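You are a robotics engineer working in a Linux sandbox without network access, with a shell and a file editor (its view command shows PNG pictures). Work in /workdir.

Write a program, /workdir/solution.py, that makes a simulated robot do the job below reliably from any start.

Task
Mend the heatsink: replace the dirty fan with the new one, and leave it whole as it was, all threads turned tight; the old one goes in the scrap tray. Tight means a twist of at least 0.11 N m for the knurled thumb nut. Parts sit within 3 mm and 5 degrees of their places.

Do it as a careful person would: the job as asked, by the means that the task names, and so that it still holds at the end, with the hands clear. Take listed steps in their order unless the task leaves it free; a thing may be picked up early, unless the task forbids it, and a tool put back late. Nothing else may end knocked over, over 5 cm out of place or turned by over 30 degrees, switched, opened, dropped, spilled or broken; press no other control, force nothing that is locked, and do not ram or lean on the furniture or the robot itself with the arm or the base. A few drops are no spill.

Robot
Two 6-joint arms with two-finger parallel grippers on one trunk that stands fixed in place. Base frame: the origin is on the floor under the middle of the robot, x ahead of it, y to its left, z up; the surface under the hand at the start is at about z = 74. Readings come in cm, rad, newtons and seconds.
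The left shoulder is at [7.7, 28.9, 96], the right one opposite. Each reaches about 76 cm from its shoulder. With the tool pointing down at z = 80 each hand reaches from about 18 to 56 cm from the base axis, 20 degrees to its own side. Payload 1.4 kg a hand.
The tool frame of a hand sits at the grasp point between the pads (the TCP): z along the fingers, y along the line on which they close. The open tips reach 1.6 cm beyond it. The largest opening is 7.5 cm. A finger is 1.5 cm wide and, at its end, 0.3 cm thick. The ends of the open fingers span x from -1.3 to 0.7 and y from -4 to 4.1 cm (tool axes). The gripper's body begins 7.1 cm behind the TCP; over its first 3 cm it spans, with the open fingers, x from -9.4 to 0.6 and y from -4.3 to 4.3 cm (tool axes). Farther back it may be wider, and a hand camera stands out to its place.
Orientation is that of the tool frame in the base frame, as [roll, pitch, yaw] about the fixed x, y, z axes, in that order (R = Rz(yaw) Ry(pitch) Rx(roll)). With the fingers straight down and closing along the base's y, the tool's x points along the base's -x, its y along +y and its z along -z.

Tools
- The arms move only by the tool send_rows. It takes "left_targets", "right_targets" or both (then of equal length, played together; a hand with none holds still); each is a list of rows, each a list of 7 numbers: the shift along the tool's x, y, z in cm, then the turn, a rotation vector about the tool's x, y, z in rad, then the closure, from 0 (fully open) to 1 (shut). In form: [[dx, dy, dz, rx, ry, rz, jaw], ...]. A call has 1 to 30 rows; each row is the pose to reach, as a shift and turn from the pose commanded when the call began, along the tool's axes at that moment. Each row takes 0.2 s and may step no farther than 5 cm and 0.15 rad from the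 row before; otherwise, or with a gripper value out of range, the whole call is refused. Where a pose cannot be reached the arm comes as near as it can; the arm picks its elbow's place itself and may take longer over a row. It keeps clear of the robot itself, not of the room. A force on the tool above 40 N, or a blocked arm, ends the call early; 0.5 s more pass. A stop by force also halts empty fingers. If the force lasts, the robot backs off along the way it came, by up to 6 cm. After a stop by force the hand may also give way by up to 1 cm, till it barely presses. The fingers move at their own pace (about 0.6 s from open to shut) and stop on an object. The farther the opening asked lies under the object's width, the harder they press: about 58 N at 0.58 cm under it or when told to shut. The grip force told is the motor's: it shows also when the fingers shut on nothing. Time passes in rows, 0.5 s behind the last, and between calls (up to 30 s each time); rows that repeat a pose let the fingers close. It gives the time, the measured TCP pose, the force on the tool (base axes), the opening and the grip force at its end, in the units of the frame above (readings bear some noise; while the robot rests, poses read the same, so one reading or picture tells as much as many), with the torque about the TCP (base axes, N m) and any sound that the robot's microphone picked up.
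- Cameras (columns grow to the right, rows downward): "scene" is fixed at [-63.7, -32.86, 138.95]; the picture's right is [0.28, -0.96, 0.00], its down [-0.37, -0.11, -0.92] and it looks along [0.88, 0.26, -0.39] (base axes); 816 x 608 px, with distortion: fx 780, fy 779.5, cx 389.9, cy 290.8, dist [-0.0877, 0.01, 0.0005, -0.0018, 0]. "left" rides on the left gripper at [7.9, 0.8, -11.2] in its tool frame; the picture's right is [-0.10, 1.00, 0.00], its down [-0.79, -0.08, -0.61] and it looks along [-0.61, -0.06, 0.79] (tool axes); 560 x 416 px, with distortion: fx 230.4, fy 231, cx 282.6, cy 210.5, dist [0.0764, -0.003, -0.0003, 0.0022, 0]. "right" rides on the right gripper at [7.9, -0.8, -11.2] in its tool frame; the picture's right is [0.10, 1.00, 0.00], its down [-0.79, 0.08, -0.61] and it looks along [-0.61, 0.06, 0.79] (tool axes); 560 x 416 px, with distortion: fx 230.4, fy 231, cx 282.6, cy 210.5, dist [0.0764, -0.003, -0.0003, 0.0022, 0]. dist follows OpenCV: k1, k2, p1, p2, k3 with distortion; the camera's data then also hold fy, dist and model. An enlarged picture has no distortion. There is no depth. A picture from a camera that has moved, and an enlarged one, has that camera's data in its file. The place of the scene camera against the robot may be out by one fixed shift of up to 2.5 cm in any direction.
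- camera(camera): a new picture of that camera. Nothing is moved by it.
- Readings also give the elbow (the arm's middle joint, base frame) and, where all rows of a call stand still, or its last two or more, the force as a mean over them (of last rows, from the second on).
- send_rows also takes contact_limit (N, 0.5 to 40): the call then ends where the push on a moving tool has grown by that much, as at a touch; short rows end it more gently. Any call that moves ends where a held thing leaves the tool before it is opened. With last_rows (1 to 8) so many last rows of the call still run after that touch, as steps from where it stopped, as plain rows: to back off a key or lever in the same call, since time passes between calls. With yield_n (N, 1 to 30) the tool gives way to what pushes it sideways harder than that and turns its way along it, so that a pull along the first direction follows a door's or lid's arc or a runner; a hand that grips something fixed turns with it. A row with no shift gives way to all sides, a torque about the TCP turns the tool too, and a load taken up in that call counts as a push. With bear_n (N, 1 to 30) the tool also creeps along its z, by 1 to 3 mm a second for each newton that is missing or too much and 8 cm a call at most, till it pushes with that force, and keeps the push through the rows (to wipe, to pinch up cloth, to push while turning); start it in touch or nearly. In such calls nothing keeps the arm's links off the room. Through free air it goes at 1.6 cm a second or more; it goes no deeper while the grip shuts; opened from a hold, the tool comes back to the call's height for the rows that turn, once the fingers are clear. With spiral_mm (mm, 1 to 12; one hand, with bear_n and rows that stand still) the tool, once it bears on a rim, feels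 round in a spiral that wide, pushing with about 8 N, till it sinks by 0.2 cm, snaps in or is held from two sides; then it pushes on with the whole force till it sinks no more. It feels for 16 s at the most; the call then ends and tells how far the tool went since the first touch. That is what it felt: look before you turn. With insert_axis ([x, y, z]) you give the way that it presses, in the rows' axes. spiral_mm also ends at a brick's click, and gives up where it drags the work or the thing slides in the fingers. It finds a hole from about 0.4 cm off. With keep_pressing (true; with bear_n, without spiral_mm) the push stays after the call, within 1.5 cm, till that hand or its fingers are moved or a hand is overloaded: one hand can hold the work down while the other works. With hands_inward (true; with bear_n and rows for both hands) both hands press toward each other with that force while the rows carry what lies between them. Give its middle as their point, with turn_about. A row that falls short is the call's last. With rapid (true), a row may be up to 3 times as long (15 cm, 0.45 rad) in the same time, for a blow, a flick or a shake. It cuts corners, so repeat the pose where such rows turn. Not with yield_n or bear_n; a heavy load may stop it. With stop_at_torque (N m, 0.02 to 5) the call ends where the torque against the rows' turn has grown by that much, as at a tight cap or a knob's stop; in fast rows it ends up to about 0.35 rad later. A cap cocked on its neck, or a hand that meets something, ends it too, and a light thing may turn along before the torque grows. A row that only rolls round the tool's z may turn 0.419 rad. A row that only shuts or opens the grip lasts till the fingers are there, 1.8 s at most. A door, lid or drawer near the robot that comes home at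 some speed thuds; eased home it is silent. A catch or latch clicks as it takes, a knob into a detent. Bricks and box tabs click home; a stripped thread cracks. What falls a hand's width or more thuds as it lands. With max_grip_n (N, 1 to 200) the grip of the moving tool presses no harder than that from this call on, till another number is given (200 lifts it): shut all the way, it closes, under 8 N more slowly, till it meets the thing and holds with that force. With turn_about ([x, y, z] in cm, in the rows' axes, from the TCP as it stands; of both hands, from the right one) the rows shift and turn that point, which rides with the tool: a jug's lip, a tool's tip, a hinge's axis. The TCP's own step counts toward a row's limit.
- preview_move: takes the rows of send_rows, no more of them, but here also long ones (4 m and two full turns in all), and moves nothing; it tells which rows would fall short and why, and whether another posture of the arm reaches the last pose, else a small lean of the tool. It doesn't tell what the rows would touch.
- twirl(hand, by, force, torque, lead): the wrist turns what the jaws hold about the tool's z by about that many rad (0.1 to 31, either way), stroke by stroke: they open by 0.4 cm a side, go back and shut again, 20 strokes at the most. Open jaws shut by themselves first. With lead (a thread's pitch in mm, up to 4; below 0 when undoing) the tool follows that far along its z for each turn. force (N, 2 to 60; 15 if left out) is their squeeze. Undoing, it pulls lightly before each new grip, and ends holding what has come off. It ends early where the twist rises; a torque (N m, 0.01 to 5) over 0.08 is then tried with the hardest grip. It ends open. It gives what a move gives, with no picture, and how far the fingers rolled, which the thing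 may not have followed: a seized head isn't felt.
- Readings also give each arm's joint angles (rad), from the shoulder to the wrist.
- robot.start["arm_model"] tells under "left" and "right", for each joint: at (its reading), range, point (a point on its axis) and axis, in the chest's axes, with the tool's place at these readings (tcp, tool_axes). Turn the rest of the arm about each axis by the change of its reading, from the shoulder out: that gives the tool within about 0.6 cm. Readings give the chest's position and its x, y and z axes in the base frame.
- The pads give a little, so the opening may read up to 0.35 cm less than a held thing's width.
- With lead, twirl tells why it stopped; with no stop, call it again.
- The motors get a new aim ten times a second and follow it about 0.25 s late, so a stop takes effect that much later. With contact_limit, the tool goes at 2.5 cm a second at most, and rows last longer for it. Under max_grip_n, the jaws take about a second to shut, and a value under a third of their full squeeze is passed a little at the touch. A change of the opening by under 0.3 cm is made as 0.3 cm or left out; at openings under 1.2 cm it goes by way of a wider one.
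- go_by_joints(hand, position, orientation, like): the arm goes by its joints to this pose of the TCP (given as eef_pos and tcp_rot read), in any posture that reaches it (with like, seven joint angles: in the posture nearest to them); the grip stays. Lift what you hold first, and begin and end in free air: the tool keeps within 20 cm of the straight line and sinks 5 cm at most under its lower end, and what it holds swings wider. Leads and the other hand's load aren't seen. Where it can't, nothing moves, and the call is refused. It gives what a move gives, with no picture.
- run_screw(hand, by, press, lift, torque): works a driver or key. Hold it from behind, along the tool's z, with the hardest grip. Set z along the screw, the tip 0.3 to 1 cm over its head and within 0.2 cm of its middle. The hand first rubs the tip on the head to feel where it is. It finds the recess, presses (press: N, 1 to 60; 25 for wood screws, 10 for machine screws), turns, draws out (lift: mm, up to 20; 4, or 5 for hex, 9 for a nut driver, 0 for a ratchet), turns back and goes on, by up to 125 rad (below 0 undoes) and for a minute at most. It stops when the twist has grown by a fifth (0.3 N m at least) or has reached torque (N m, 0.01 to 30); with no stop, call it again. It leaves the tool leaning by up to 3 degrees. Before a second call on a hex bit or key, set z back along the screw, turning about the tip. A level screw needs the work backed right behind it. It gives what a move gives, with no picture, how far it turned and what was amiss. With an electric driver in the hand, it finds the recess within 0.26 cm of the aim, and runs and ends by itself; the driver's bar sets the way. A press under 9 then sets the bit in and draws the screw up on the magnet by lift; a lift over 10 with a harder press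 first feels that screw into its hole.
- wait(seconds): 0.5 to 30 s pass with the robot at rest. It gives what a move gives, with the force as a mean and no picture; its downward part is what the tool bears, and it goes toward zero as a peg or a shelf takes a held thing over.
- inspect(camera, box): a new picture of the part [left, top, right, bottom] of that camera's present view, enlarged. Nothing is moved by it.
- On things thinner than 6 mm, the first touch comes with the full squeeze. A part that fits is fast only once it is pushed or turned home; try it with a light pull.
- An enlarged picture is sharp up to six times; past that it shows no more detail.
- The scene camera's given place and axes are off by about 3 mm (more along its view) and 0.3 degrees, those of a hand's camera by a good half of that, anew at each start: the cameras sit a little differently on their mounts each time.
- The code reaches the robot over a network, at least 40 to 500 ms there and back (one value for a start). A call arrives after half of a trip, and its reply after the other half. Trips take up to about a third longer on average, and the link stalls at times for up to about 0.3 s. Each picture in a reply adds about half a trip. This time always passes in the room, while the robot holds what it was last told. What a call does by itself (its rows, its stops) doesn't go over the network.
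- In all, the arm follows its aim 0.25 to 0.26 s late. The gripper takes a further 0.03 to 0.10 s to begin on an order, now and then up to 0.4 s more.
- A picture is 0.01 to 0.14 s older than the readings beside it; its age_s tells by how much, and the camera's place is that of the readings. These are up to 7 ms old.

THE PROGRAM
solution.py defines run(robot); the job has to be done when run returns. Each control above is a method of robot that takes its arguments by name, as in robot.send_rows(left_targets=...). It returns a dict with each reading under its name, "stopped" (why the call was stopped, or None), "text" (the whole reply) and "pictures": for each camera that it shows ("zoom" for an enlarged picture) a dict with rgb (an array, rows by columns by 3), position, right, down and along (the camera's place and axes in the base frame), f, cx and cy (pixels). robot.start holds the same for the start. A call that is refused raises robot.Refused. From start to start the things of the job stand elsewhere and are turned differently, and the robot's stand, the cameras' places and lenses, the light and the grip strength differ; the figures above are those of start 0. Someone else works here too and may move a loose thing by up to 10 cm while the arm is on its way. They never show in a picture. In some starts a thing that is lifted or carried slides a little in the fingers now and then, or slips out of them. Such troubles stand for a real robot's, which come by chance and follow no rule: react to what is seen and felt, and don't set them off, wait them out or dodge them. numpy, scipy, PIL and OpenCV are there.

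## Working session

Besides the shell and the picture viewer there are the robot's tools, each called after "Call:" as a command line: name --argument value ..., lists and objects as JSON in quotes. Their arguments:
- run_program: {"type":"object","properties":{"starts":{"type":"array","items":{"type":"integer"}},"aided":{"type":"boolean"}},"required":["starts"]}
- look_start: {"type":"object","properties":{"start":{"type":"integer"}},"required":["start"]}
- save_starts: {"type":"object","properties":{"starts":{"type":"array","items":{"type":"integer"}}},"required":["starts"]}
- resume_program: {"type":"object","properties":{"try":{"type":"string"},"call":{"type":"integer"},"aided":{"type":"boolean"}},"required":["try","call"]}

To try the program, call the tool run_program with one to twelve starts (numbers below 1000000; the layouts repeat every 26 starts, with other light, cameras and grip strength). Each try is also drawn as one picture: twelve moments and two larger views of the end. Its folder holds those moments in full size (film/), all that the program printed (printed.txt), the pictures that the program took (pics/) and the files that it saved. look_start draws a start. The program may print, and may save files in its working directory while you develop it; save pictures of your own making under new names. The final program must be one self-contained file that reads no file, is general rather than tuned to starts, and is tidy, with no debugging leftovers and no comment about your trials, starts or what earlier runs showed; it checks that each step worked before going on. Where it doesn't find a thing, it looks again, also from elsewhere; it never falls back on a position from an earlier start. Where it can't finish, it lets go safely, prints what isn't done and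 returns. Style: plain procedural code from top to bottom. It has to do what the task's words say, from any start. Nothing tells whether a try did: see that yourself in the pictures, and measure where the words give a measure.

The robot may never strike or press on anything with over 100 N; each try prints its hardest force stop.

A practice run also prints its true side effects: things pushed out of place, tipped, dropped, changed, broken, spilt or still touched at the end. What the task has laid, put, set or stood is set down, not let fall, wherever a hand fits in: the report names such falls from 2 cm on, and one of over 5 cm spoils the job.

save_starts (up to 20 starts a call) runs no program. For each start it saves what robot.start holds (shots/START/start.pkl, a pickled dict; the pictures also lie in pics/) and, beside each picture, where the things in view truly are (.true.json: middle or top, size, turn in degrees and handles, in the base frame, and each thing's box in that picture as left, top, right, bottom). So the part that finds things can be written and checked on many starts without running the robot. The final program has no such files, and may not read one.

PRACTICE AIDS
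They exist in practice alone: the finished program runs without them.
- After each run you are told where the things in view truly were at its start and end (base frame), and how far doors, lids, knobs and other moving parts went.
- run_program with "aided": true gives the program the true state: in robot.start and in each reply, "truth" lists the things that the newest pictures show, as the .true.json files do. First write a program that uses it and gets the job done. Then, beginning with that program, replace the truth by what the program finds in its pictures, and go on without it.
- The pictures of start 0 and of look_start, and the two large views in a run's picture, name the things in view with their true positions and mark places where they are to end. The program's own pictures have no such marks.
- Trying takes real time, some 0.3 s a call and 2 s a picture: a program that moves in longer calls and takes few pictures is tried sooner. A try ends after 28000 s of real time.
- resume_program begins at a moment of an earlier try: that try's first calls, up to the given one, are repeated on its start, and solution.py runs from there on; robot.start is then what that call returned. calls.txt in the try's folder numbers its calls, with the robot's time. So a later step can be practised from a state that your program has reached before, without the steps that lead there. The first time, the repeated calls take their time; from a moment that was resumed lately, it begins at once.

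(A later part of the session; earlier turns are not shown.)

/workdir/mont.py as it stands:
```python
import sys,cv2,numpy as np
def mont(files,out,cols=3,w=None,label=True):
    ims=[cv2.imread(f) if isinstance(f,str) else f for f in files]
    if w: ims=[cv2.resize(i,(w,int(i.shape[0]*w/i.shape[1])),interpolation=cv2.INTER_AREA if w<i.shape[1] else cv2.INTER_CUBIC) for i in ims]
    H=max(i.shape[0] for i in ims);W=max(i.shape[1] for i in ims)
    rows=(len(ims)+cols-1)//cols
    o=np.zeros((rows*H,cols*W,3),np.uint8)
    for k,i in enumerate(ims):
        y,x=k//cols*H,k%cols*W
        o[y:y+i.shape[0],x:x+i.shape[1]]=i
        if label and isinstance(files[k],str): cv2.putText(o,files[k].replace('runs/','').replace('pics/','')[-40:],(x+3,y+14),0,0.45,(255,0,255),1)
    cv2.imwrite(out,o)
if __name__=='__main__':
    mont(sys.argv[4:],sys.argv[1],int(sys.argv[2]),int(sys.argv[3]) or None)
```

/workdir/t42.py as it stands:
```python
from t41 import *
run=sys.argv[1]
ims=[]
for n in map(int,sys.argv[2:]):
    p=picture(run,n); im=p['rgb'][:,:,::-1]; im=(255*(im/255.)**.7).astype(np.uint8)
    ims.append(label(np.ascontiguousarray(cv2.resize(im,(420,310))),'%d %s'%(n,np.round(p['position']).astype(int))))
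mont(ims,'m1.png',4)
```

View /workdir/runs/089_start398/film.png

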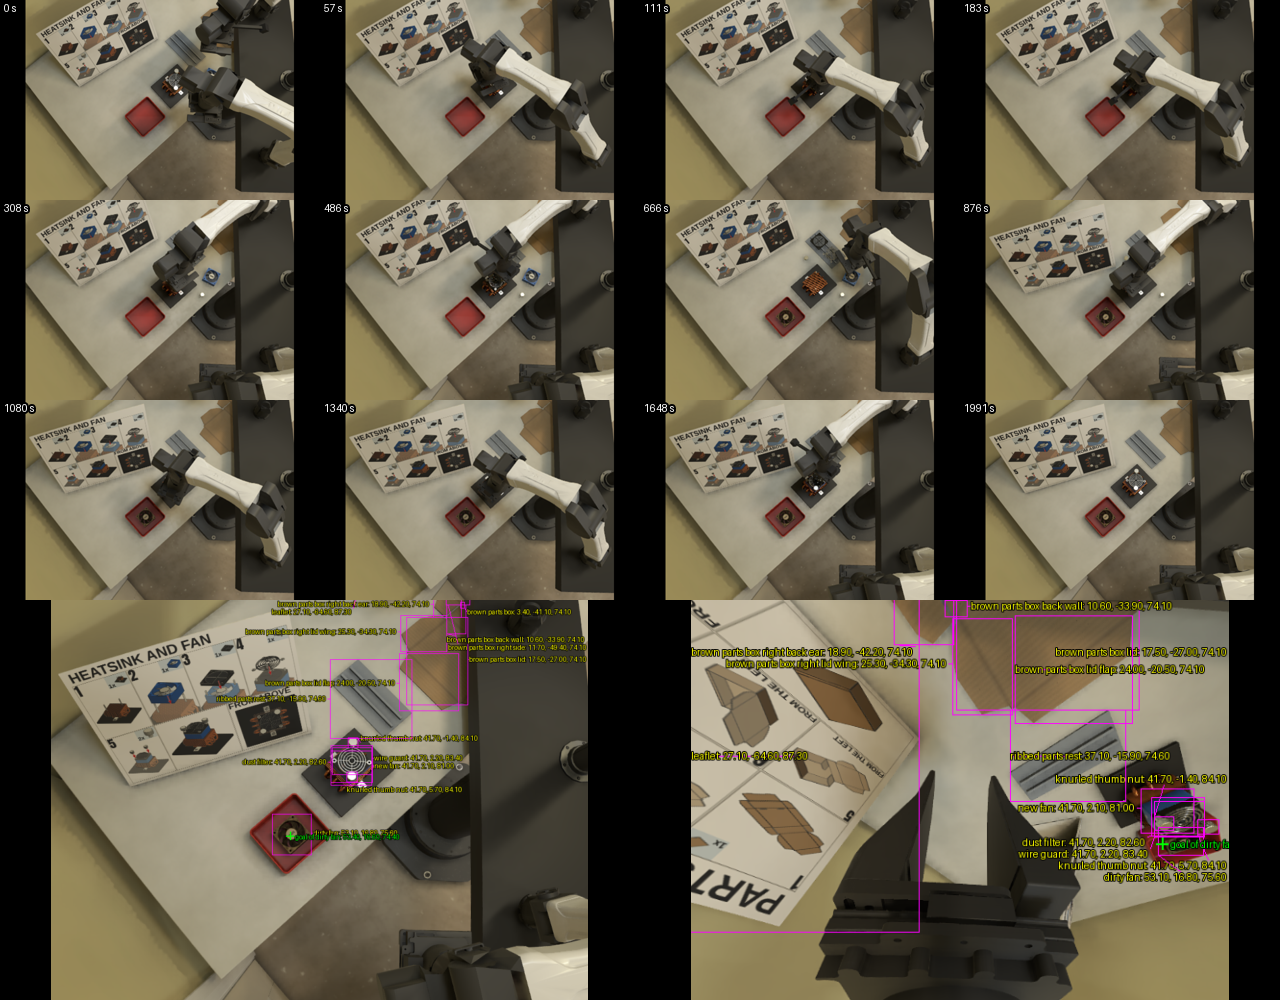

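```bash
cd /workdir; cat runs/089_start398/printed.txt; sed -n 335,450p runs/089_start398/calls.txt | awk '{printf "%s:%s:%s ", $1,int($2),substr($4,1,4)}' | fold -w 200; echo; grep -n go_by runs/089_start398/calls.txt; grep -h "twist" runs/085_*/notes.txt runs/08[0-4]_*/notes.txt runs/079_*/notes.txt | cut -c1-420
```

```text
Trying again: the new fan is not where it was
Trying again: the hand is held up
Trying again: stopped in row 19 (right hand): the arm was blocked (forearm on something outside); the commanded pose is now the measured one
Trying again: the first nut has not taken the thread
Trying again: stopped in row 18 (left hand): the held thing left the tool; the commanded pose is now the measured one
335:685:send 336:691:send 337:698:send 338:699:send 339:699:insp 340:703:insp 341:714:send 342:720:send 343:721:send 344:728:send 345:728:insp 346:730:send 347:730:insp 348:732:send 349:733:send 350:7
34:send 351:735:send 352:739:send 353:742:send 354:749:send 355:750:send 356:750:insp 357:754:send 358:755:send 359:757:send 360:757:insp 361:758:send 362:761:send 363:761:insp 364:766:send 365:766:in
sp 366:768:send 367:768:insp 368:770:send 369:771:send 370:772:send 371:773:send 372:774:send 373:777:send 374:778:send 375:785:send 376:786:send 377:786:insp 378:786:insp 379:788:send 380:788:insp 38
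1:789:wait 382:791:send 383:792:send 384:796:send 385:797:wait 386:799:send 387:800:send 388:801:go_b 389:805:send 390:805:insp 391:808:send 392:809:send 393:811:send 394:811:insp 395:813:send 396:817
:send 397:817:insp 398:819:send 399:819:insp 400:821:send 401:822:send 402:823:send 403:824:send 404:827:send 405:828:send 406:835:send 407:835:send 408:836:insp 409:836:insp 410:837:send 411:838:insp
 412:840:send 413:840:insp 414:840:insp 415:844:send 416:844:insp 417:844:insp 418:845:send 419:847:send 420:847:insp 421:847:insp 422:851:send 423:856:send 424:856:insp 425:858:send 426:858:insp 427:
860:send 428:861:send 429:862:send 430:863:send 431:864:send 432:865:send 433:866:send 434:869:send 435:870:send 436:875:send 437:875:insp 438:876:insp 439:877:send 440:878:insp 441:879:send 442:880:s
end 443:881:send 444:882:send 445:884:send 446:884:insp 447:884:insp 448:886:send 449:886:insp 450:886:insp 
2:2 1.8 s go_by_joints
5:5 8.7 s go_by_joints
388:388 801.5 s go_by_joints
656:656 1265.3 s go_by_joints
[817]   twist 0.03 True 0@179 0 2 3 3 3 4 2 3@-134 2 4 4 2 2 2 0 3@-88 2 5 4 10 7 9 7 12@-47 12@-42 16@-38 16@-32 11@-32 12@-32 16@-30 19@-25
[1209]   twist 0.03 True 0@-155 4 3 3 2 3 1 3 5@-108 4 4 3 2 4 2 5 2@-60 6 5 6 6 11 12@-27 15@-22 15@-17 17@-12 16@-6 22@-1
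[671]   twist 0.02 True 1@-141 -1 2 2 2 2 3 2 1@-94 2 3 4 2 3 3 1 3@-47 4 5 6 8 10 10 12@-12 13@-7 14@-2 15@3 17@9 19@14
[1011]   twist 0.03 True 2@-127 4 3 3 3 4 4 3 3@-79 2 6 6 8 9 14@-44 12@-39 14@-33 16@-27 16@-23 18@-17 18@-12 19@-7
[631]   twist 0.02 True 1@-125 2 4 1 1 5 2 4 3@-78 2 3 1 4 3 4 4 6@-30 8 11 10 12@-7 11 13@4 14@7 10@7 16@11 16@16 19@21
[1003]   twist 0.04 True 2@129 2 4 5 4 2 5 4 7@177 4 2 5 5 4 5 7 8@-134 7 9 12@-116 13@-110 14@-105 15@-99 16@-93 14@-87 18@-82 21@-77
[565]   twist 0.02 True -2@-105 0 3 2 3 3 1 2 2@-58 3 1 3 3 1 4 2 2@-11 5 7 9 11 8 13@23 15@29 15@34 16@40 19@45
[860]   twist 0.02 True 1@-149 2 3 2 2 2 1 2 3@-102 3 2 1 3 1 3 5 4@-54 4 4 4 12@-30 10 12@-19 14@-14 15@-8 17@-3 16@2 19@7
[591]   twist 0.03 True 3@-125 2 1 3 2 3 4 3 3@-77 4 4 5 4 3 7 10 8@-29 8 11 13@-12 14@-6 15@0 16@6 18@12 21@17
[871]   twist 0.00 True 0@-113 -2 0 0 -2 1 1 2 2@-66 2 2 1 4 6 6 6 9@-20 12@-14 14@-8 14@-3 15@3 17@8
[119]   twist 0.03 -1s@-34 3s -2s 2s 0s@-2 1s 0s 1s 2s@29 3s 20s@39 22s@40
[212]   twist 0.00 2s@-92 4s 1s 3s 3s@-61 3s 1s 5s 6s@-30 10s@-22 10s@-17 14s@-10 15s@-3 17s@3
[287]   twist 0.03 0s@45 2s 3s 3s 3s@76 4s 2s 5s 3s@107 10s@113 29s@113
[174]   twist 0.02 9s@-34 15s@-26 4 3 3@-1 4 4 4s 3s@31 3s 6s 19s@50 9s@50 18s@50 23s@50
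[259]   twist 0.03 -2s@53 -2s 2s 0s 3s@85 3s 3s 0s 2s@116 4s 3s 25s@134 19s@134
[286]   twist 0.02 7s@132 28s@132
[371]   twist 0.01 4s@134 5s 3s 5s 6s@164 2s 6s 5s 5s@-165 5s 5s 12s@-143 29s@-143
[404]   twist 0.02 13s@-147 17s@-147 30s@-147
[431]   twist 0.02 30s@-147 20s@-147
[484]   twist 0.01 7@-155 8 10@-139 8@-131 9s@-130 34s@-130
[512]   twist 0.02 20s@-131 28s@-131
[55]   twist -0.03 17s@-36 20s@-29
[119]   twist 0.03 1s@-33 2s 2s 0s 1s@-2 1s 0s 3s 4s@29 5s 3s 22s@47 19s@47 9s@47
[261]   twist 0.00 22s@23 18s@23 8s@23 19s@24 21s@25 16s@25 17s@26 24s@27 22s@28 10s@28 22s@29 24s@30 18s@30 19s@30 21s@31 17s@31 11s@31 21s@32 20s@33 13s@33 16s@33
[403]   twist 0.01 6s@33 20s@34 22s@35 15s@35 20s@35 21s@37 19s@37 10s@37 22s@38 23s@39 18s@39 20s@39 24s@40 21s@41 12s@41 23s@42 22s@42 12s@42 18s@43 23s@44 16s@44
[526]   twist 0.00 26s@47 26s@47 13s@47 26s@47 29s@48 21s@48 17s@48 29s@49 24s@49 11s@49 28s@49 28s@50 9s@50 25s@50 28s@50 15s@50 18s@50 26s@51
[154]   twist 0.01 2s@-142 2s 4s 2s 3s@-110 -1s 3s 1s 4s@-78 4s 4s 8s@-55 10s@-47 13s@-40 10s@-35 11s@-34 13s@-27 17s@-20
[268]   twist 0.00 3@-117 4 4 4 4@-85 3 4 3 5@-54 6 3 13s@-31 12s@-30 14s@-25 17s@-19 20s@-12
[383]   twist 0.01 4@-114 3 3 4 3@-83 3 4 6 5@-50 4 6 10s@-27 10s@-23 9s@-23 14s@-18 20s@-12
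[512]   twist 0.02 0s@-113 1s 2s -1s -1s@-82 2s 6s 7s 7s@-51 9s@-42 12s@-35 12s@-28 14s@-22 9s@-22 14s@-19 14s@-12 19s@-6 18s@-2
[625]   twist 0.04 -3s@-89 -2s 2s 3s 6s@-58 6s 10s@-43 9s@-35 12s@-28 5s 12s@-24 15s@-17 15s@-10 18s@-5 16s@-2
[723]   twist 0.00 2s@-62 3s 3s 4s 6s@-31 7s 12s@-16 14s@-9 11s@-7 16s@-2 18s@5 20s@11
[818]   twist 0.02 2s@-63 -2s 2s 2s 6s@-33 6s 10s@-18 11s@-10 13s@-9 13s@-2 17s@5 20s@12
[915]   twist 0.02 -1s@-89 5s 4s 4s 6s@-58 10s@-50 12s@-43 14s@-35 17s@-28 9s@-27 16s@-24 19s@-17
[1038]   twist 0.01 3s@-116 3s 3s 4s 2s@-84 4s 4s 4s 7s@-53 8s 11s@-38 13s@-31 12s@-31 14s@-25 15s@-19 18s@-12 20s@-6
[595]   twist 0.02 8s@-53 11s@-47 11s@-42 13s@-39 9s@-39 13s@-38 15s@-33 18s@-27
[837]   twist 0.01 11s@-52 13s@-47 13s@-42 13s@-37 17s@-31 20s@-27
[520]   twist 0.03 11@49 12@55 14@61 15@66 14@70 9s@70 13s@70 18s@73 22s@78
[686]   twist 0.02 6s@13 11s@18 13s@24 14s@28 18s@34
[509]   twist 0.02 7s@-10 13s@-4 16s@1 12s@3 9s@3 16s@4 18s@9 17s@15 19s@20
[779]   twist 0.03 2@-35 4 1 2 4@-11 3 4 2 5@13 3 2 5 5@37 6 3 17s@53 15s@53 5s 17s@53 27s@54
[839]   twist 0.03 20s@53 27s@53 20s@54 7s 16s@54 24s@54 22s@54 10s@54 9s@54 24s@55
[875]   twist 0.03 13s@54 24s@54 20s@54 15s@55 8s@55 22s@55
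[981]   twist 0.02 6s@54 4s 4s 2s 2s@74 5s 8s@86 7s 4s@98 6s 6s 5s 8s@121 2s 5s 18s@137 28s@137
[1041]   twist 0.02 4@127 8@133 13s@137 8s 24s@137 30s@138 23s@138 9s@138 15s@138 23s@138
[1094]   twist 0.02 18s@137 32s@137 19s@137 6s 17s@137 32s@137 20s@137 9s@137 6s@137
[1215]   twist -0.01 9@140 9@146 8@152 9@158 5@164 6 12@176 9@-178 9@-173 8@-167 8@-161 9@-155 10@-149 10@-143 11@-137 15s@-134 7s@-134 27s@-134
[1276]   twist -0.01 12s@-135 31s@-135 31s@-135 20s@-135 9s@-135 24s@-135 31s@-135 18s@-135 11s@-135 20s@-135
[1324]   twist -0.01 13s@-136 30s@-136 30s@-136 19s@-136 6s@-136 19s@-136 31s@-136 14@-135
[1393]   twist 0.01 26s@-135 28s@-135 18s@-135 9s@-135 26s@-135 33s@-135 23s@-135 9s@-135 22s@-135
[1442]   twist 0.01 5s@-136 26s@-136 30s@-136 18s@-136 9s@-136 24s@-136 33s@-136 23s@-136
[1491]   twist 0.01 20s@-137 19s@-137 12s@-137 26s@-137 33s@-137 21s@-137 12s@-137 20s@-137
[1540]   twist 0.01 10s@-138 28s@-138 31s@-138 23s@-138 8s@-138 23s@-138 33s@-138 24s@-138
[1595]   twist 0.01 21s@-139 18s@-139 11s@-139 24s@-139 30s@-139 20s@-139 11s@-139 20s@-139 30s@-139
[1601]   twist 0.01 19s@-139
[449]   twist 0.01 6s@23 8s@26 10s@31 14s@36 17s@41
[658]   twist 0.02 14@38 12s@38 14s@38 21s@39 19@40 15@40 8s@40 19s@40 22s@41
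[719]   twist 0.02 19s@41 21s@41 20@41 10s@42 18s@42 22s@42 22@43 14s@43 6s@43 21s@44
[768]   twist 0.02 13s@43 22s@44 22@44 19@45 10s@45 21s@45 24s@46 21@46
[823]   twist 0.02 20s@46 19@46 13s@46 19s@46 24s@47 21@47 14s@48 8s@48 22s@48
[890]   twist 0.02 12s@47 23s@48 21@48 18@48 12s@48 22s@49 24s@50 18@50 10s@50 10s@50 22s@50
[957]   twist 0.02 16s@50 25s@50 22@51 12s@51 8s@51 22s@51 22@52 14@52 7s@52 16s@52 22s@53
[998]   twist 0.02 16s@53 24s@53 17@53 7s 15s@54 20s@54 20@55
[1059]   twist -0.00 14s@55 22s@55 24s@56 22@56 10s@56 22s@56 27s@57 26@57
[1114]   twist -0.00 24s@57 24@57 16s@57 18s@57 23s@58 25s@58 19@58 16s@58 21s@59
[1163]   twist -0.00 9s@57 24s@58 26s@59 22@59 11s@59 24s@59 27s@60 24@60
[1218]   twist -0.00 25s@59 22@60 8s@60 22s@60 27s@61 24@61 17s@61 12s@61 24s@61
[1267]   twist -0.00 16s@60 27s@61 26@61 19@62 12s@62 25s@62 28s@62 23@63
[1273]   twist -0.00 24@62
[478]   twist 0.03 12s@-1 14s@5 15s@11 15s@16 16s@22 19s@28
[719]   twist 0.04 2s@39 6s 0s -2s 0s@61 0s 0s -1s 0s@85 -1s 0s -1s 2s@108 4s 1s 3s 2s@132 18s@136 27s@137
[778]   twist 0.04 0@126 3 11s@137 6s 19s@137 26s@137 27s@138 13s@138 10s@138 24s@138
[827]   twist 0.04 15s@137 27s@138 26s@138 16s@138 14s@138 24s@138 27s@139 20s@139
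[885]   twist 0.04 17s@138 14s@138 8s@138 21s@138 26s@139 18s@139 7s 6s 4s@148 9s@154
[990]   twist 0.02 24s@154 15s@154 10s@154 27s@154 11s@158 28s@158 22s@158 12s@158 6s@164 2s 4s 4s 5s@-172 5s 13s@-161 29s@-161
[1036]   twist 0.02 4s@175 5s 6s 5s 4s@-162 26s@-160 33s@-160 23s@-160
[1089]   twist 0.02 6s@-179 6s 5s 8s@-161 32s@-159 26s@-159 14s@-159 16s@-159 34s@-159
[1150]   twist 0.02 24s@-160 34s@-159 23s@-159 12s@-159 20s@-159 31s@-159 25s@-159 13s@-159 15s@-159 31s@-159
[1208]   twist 0.02 18s@-160 34s@-160 24s@-160 14s@-160 14s@-160 30s@-160 25s@-159 6 7@-150 5
[1272]   twist 0.01 18s@-144 34s@-144 25s@-144 19s@-144 13s@-144 34s@-144 34s@-144 24s@-144
[1321]   twist 0.01 18s@-145 15s@-145 16s@-145 31s@-145 33s@-145 21s@-145 14s@-145 26s@-145
[1370]   twist 0.01 15s@-146 34s@-146 30s@-146 20s@-146 14s@-146 29s@-146 34s@-146 25s@-146
[1419]   twist 0.01 23s@-146 17s@-146 17s@-146 30s@-146 34s@-146 20s@-146 13s@-146 29s@-146
[1431]   twist 0.01 14s@-147 32s@-147
[564]   twist 0.01 9s@-20 6s 14s@-9 16s@-4 19s@1 20s@7
[740]   twist 0.00 11s@-32 12s@-31 15s@-26 15s@-21 17s@-16
```

```bash
cd /workdir; ls runs/089_start398/film; python3 - <<'E'
import cv2,glob,numpy as np
from mont import mont
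fs=sorted(glob.glob('runs/089_start398/film/*.png'))
ims=[]
for i in (0,5,6,7,8,11):
    im=cv2.imread(fs[i]); im=cv2.resize(im,(600,450)); cv2.putText(im,fs[i].split('/')[-1],(4,20),0,.7,(0,255,255),2); ims.append(im)
mont(ims,'m2.png',3)
E
ls runs/089_start398/pics | grep png | awk -F_ '$1>335 && $1<450' | tr '\n' ' '
```

```text
00_0s.png
01_57s.png
02_111s.png
03_183s.png
04_308s.png
05_486s.png
06_666s.png
07_876s.png
08_1080s.png
09_1340s.png
10_1648s.png
11_1991s.png
339_zoom.png 340_zoom.png 344_zoom.png 349_zoom.png 350_zoom.png 352_zoom.png 353_zoom.png 360_zoom.png 363_zoom.png 364_zoom.png 368_zoom.png 372_zoom.png 378_zoom.png 385_zoom.png 386_zoom.png 392_zoom.png 394_zoom.png 404_zoom.png 408_zoom.png 411_zoom.png 413_zoom.png 415_zoom.png 426_zoom.png 427_zoom.png 429_zoom.png 439_zoom.png 443_zoom.png 446_zoom.png 448_zoom.png 
```

View /workdir/m2.png

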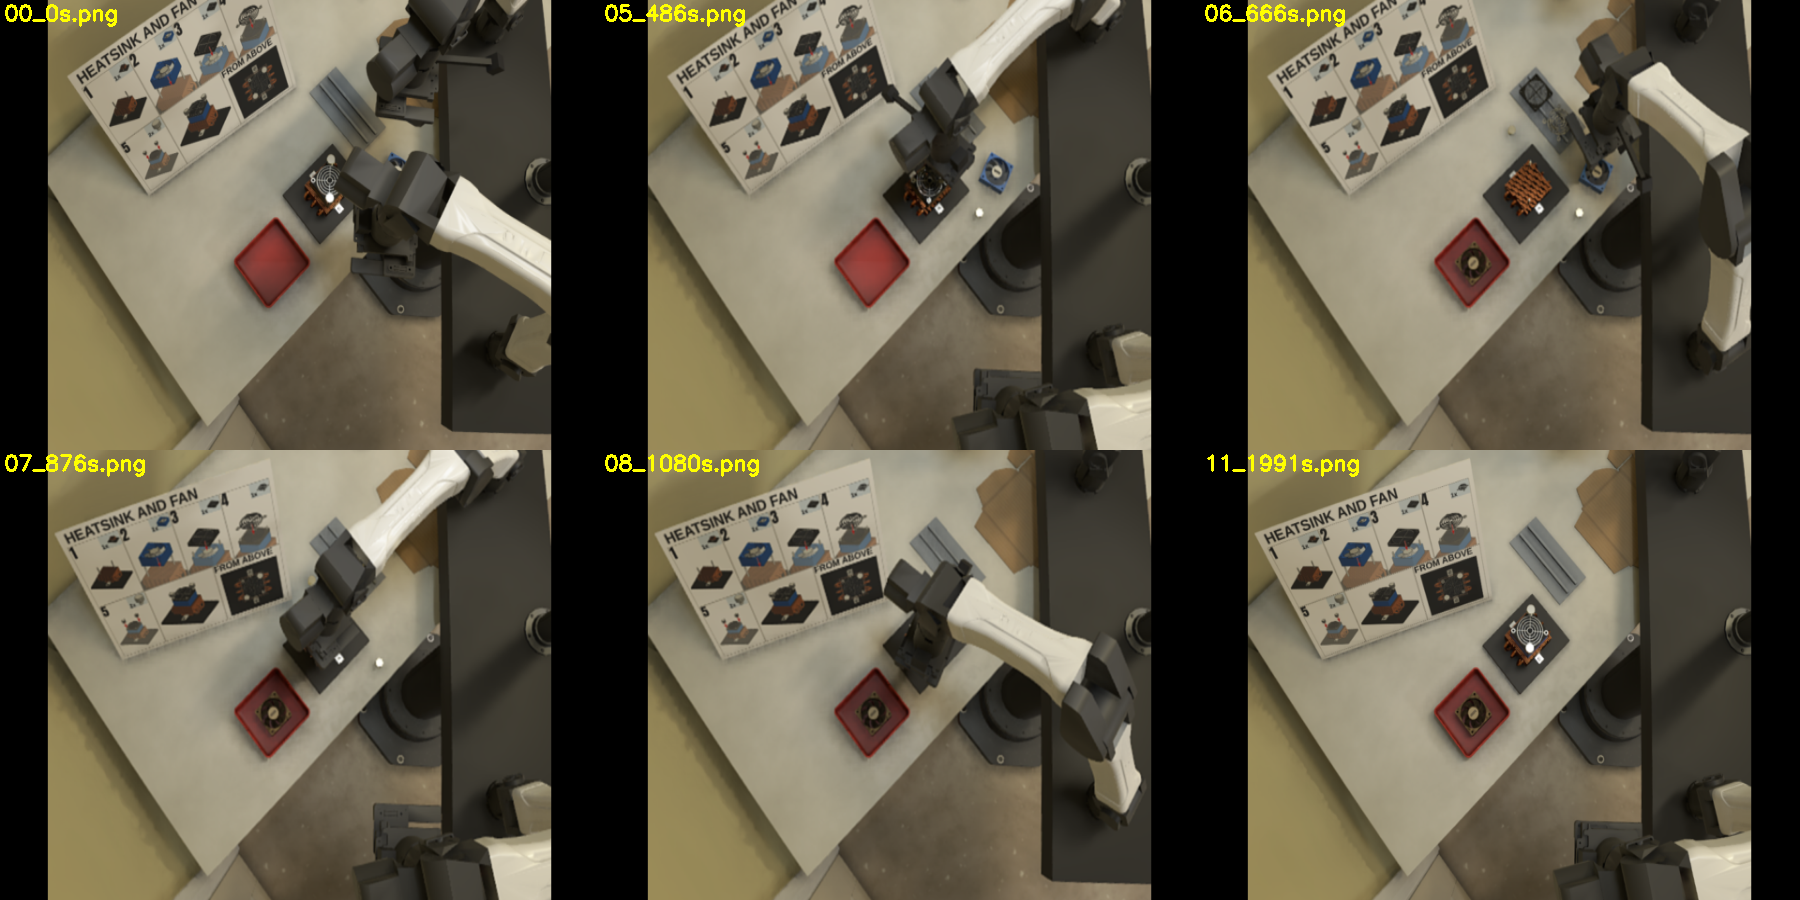

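```bash
cd /workdir; sed -n 318,336p runs/089_start398/calls.txt | awk '{printf "%s:%s:%s ", $1,int($2),substr($4,1,4)}'; echo; ls runs/089_start398/pics | grep png | awk -F_ '$1>315 && $1<340' | tr '\n' ' '; python3 t42.py 089_start398 339 340 344 349 350 352 353 360 363 364 368 372 378 385 386 392 394 404 408 411 413 415 426 427
```

```text
318:646:insp 319:646:insp 320:650:send 321:652:send 322:653:send 323:654:insp 324:655:send 325:662:send 326:663:send 327:663:insp 328:665:send 329:672:send 330:673:send 331:680:send 332:680:insp 333:681:wait 334:683:send 335:685:send 336:691:send 
316_zoom.png 317_zoom.png 321_zoom.png 324_zoom.png 325_zoom.png 327_zoom.png 328_zoom.png 335_zoom.png 339_zoom.png 
```

View /workdir/m1.png

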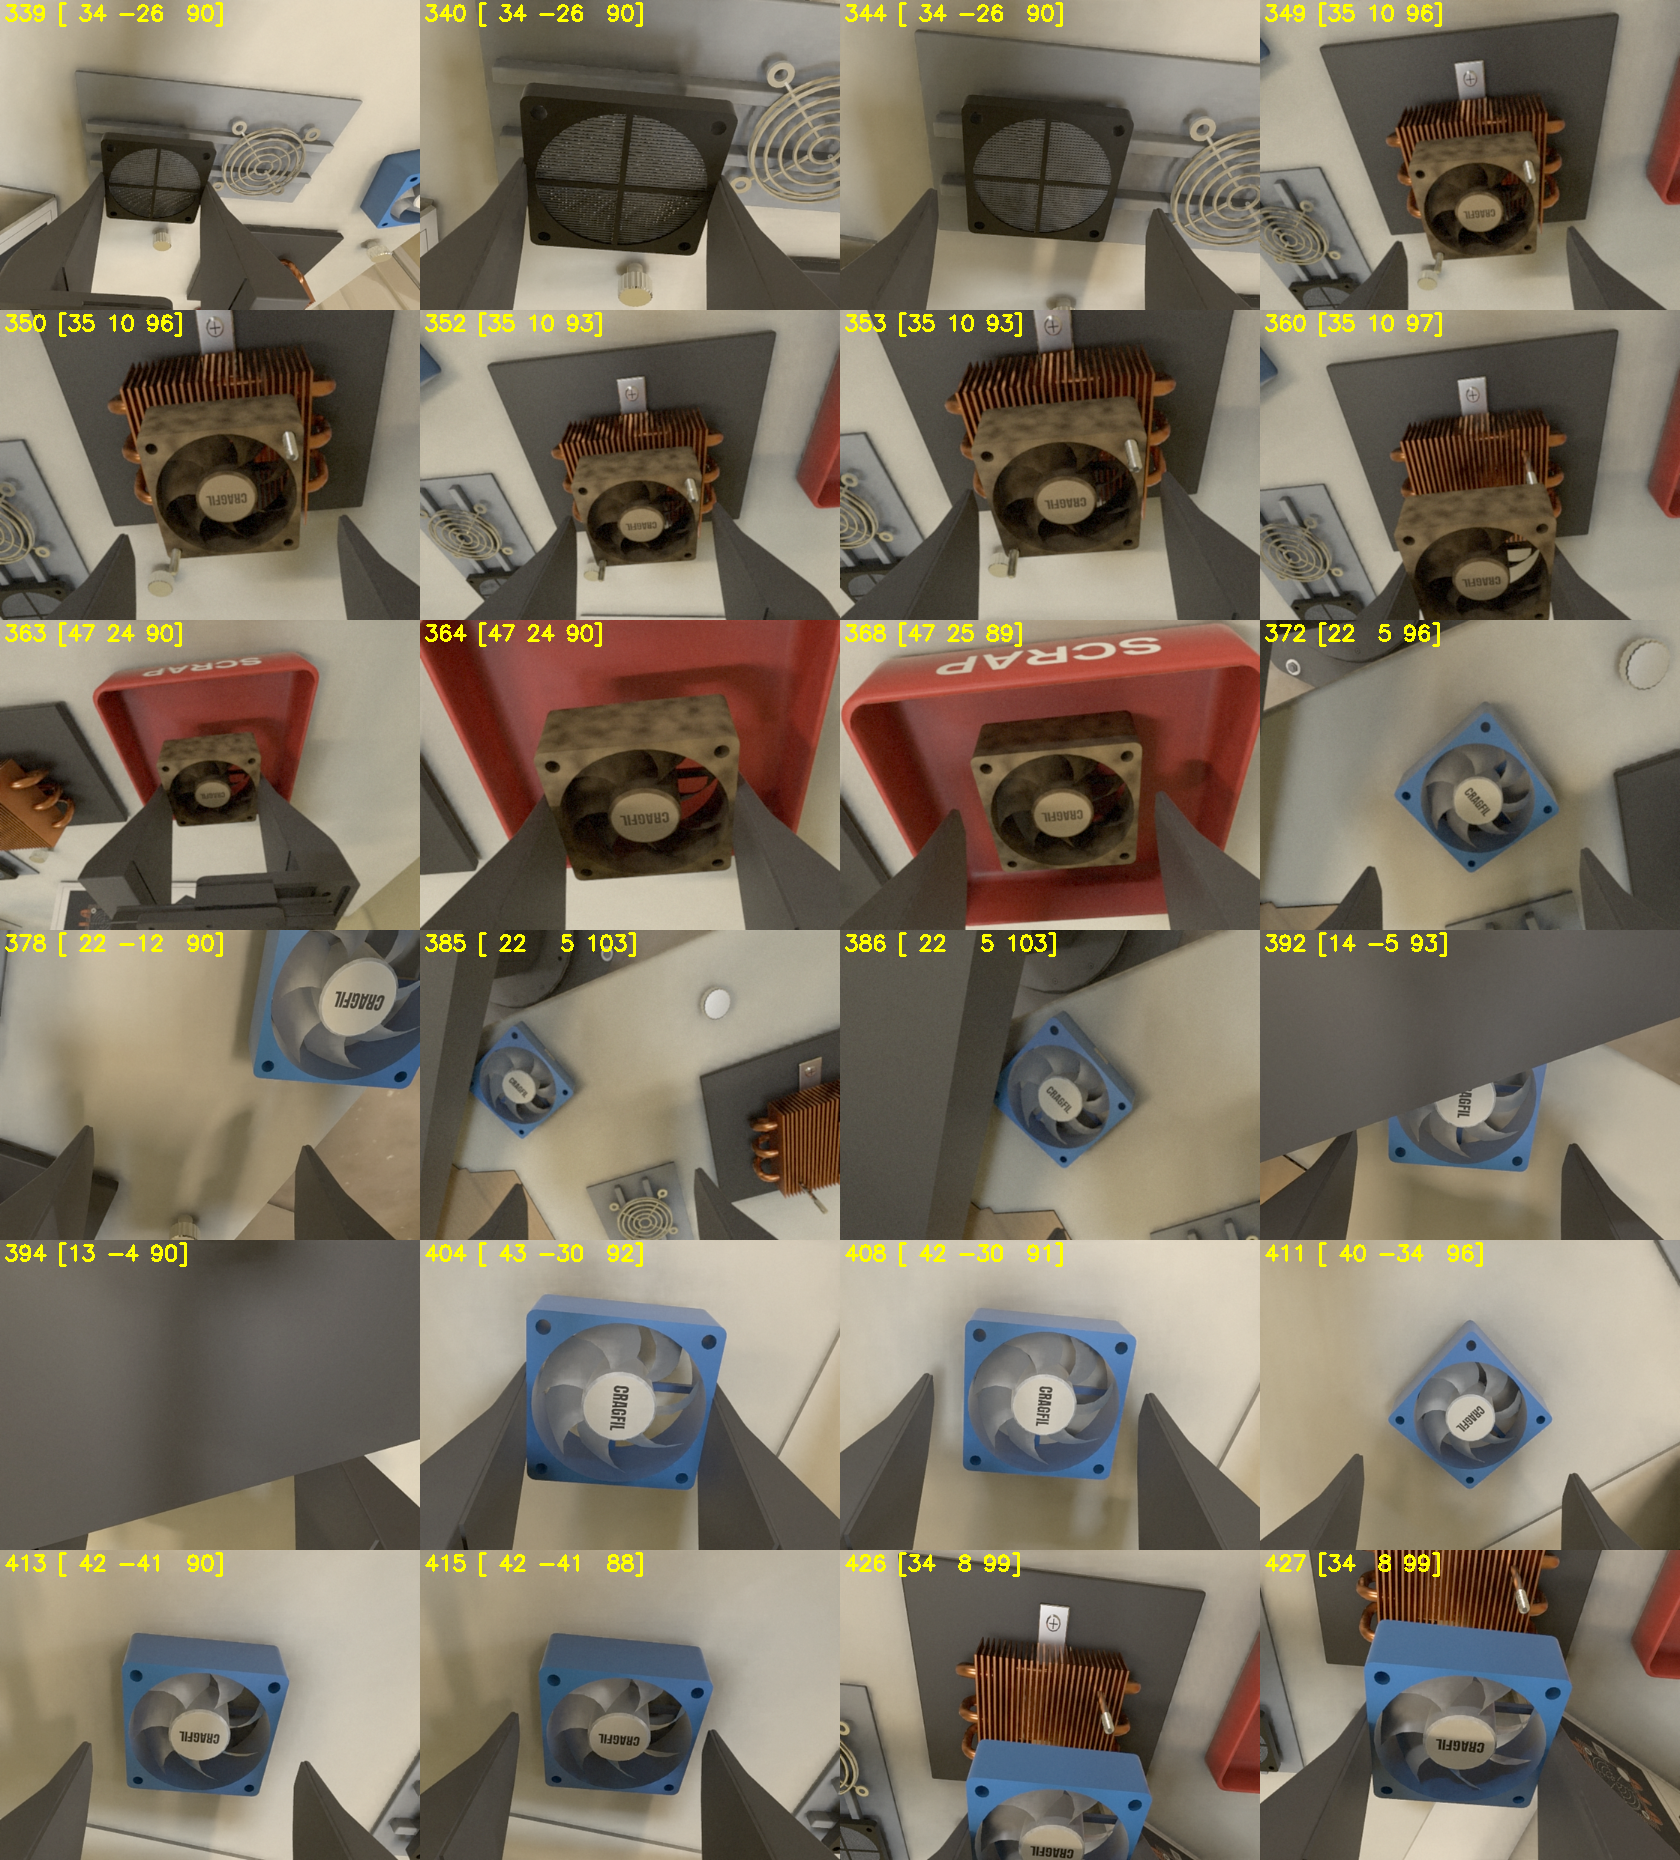

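```bash
cd /workdir; md5sum solution.py old/final_ctx16b.py; wc -l solution.py src/*; grep -n "def " src/f_parts.py
```

```text
41f0f8c382b23700a6ea1f0b0c515338  solution.py
41f0f8c382b23700a6ea1f0b0c515338  old/final_ctx16b.py
  1898 solution.py
   107 src/a_geo.py
   168 src/b_models.py
   197 src/c_vision.py
   364 src/d_arm.py
   271 src/e_look.py
   514 src/f_parts.py
   224 src/g_nuts.py
    78 src/h_job.py
    80 src/z_dev.py
  3901 total
16:def holder(name):
20:def holds(arm, name):
25:def on_base(base, T):
29:def grasps_on_fallen_nut(resting):
38:def grasps_on(name):
58:def plan_for(name, base, goals):
80:def choose(name, base, goals):
88:def fetch(name, base, goals):
125:def let_go(arm, T, mounted=False):
136:def lay(name, base, goals):
157:def load_on_sink(arm):
165:def thread_on(arm, goal, depth, entered):
167:    def tool(height):
193:def seated(name):
199:def read_hub(name):
210:def needs_new_grip(name):
214:def lay_ready(name):
218:def mount(name):
248:def free_places(name, arm=None):
268:def put_down(arm):
277:def stand_nut(name):
280:    def next_grasp(T):
287:    def plan_from(T):
304:def plan_pass(name, giver, taker):
306:    def meeting(arm, T):
309:    def crowding(grasp):
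334:def hand_over(name):
360:def stand(name):
373:def find_upright(name):
379:def set_aside(name, place):
393:def scrap(name):
404:def ground(place, bases=('sink', 'rest', 'tray')):
412:def look_at(spot, distance, turn=0, lean=0):
414:    def cost(arm, extra, T):
430:def search_round(arm, name, spot):
432:    def view(place, radius):
439:    def telling(T):
442:    def guesses(place):
467:def search_stack(name):
486:def hunt(name):
507:def find(name):
```

```bash
cd /workdir; grep -n "clutter\|'bare'" src/*.py
```

```text
src/d_arm.py:21:             shelf=SHELF_FRONT, bare=np.zeros(MAP_PLACES.shape[:2], bool), clutter=np.zeros(MAP_PLACES.shape[:2]))
src/d_arm.py:257:def into_clutter(places):
src/d_arm.py:260:    return (TABLE + S['clutter'][tuple(cells.T)] - places[:, 2])[places[:, 2] > TABLE + 2].max(initial=0)
src/d_arm.py:294:            + 4 * into_shelf(arm, command, 0.8, True) + min(3 * into_clutter(app(T, points)), 20))
src/e_look.py:232:        S['bare'] |= np.isin(patches, patches[ring & (patches > 0)])
src/e_look.py:241:def chart_clutter():
src/e_look.py:243:    bare = cv2.morphologyEx(np.uint8(S['bare']), cv2.MORPH_OPEN, np.ones((7, 7))) > 0
src/e_look.py:245:    S['clutter'] = 3 * MAP_CELL * cv2.distanceTransform(np.uint8(strange), cv2.DIST_L2, 5)
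src/f_parts.py:250:    bare = S['bare'] & (S['clutter'] == 0)
src/h_job.py:43:    chart_clutter()
```

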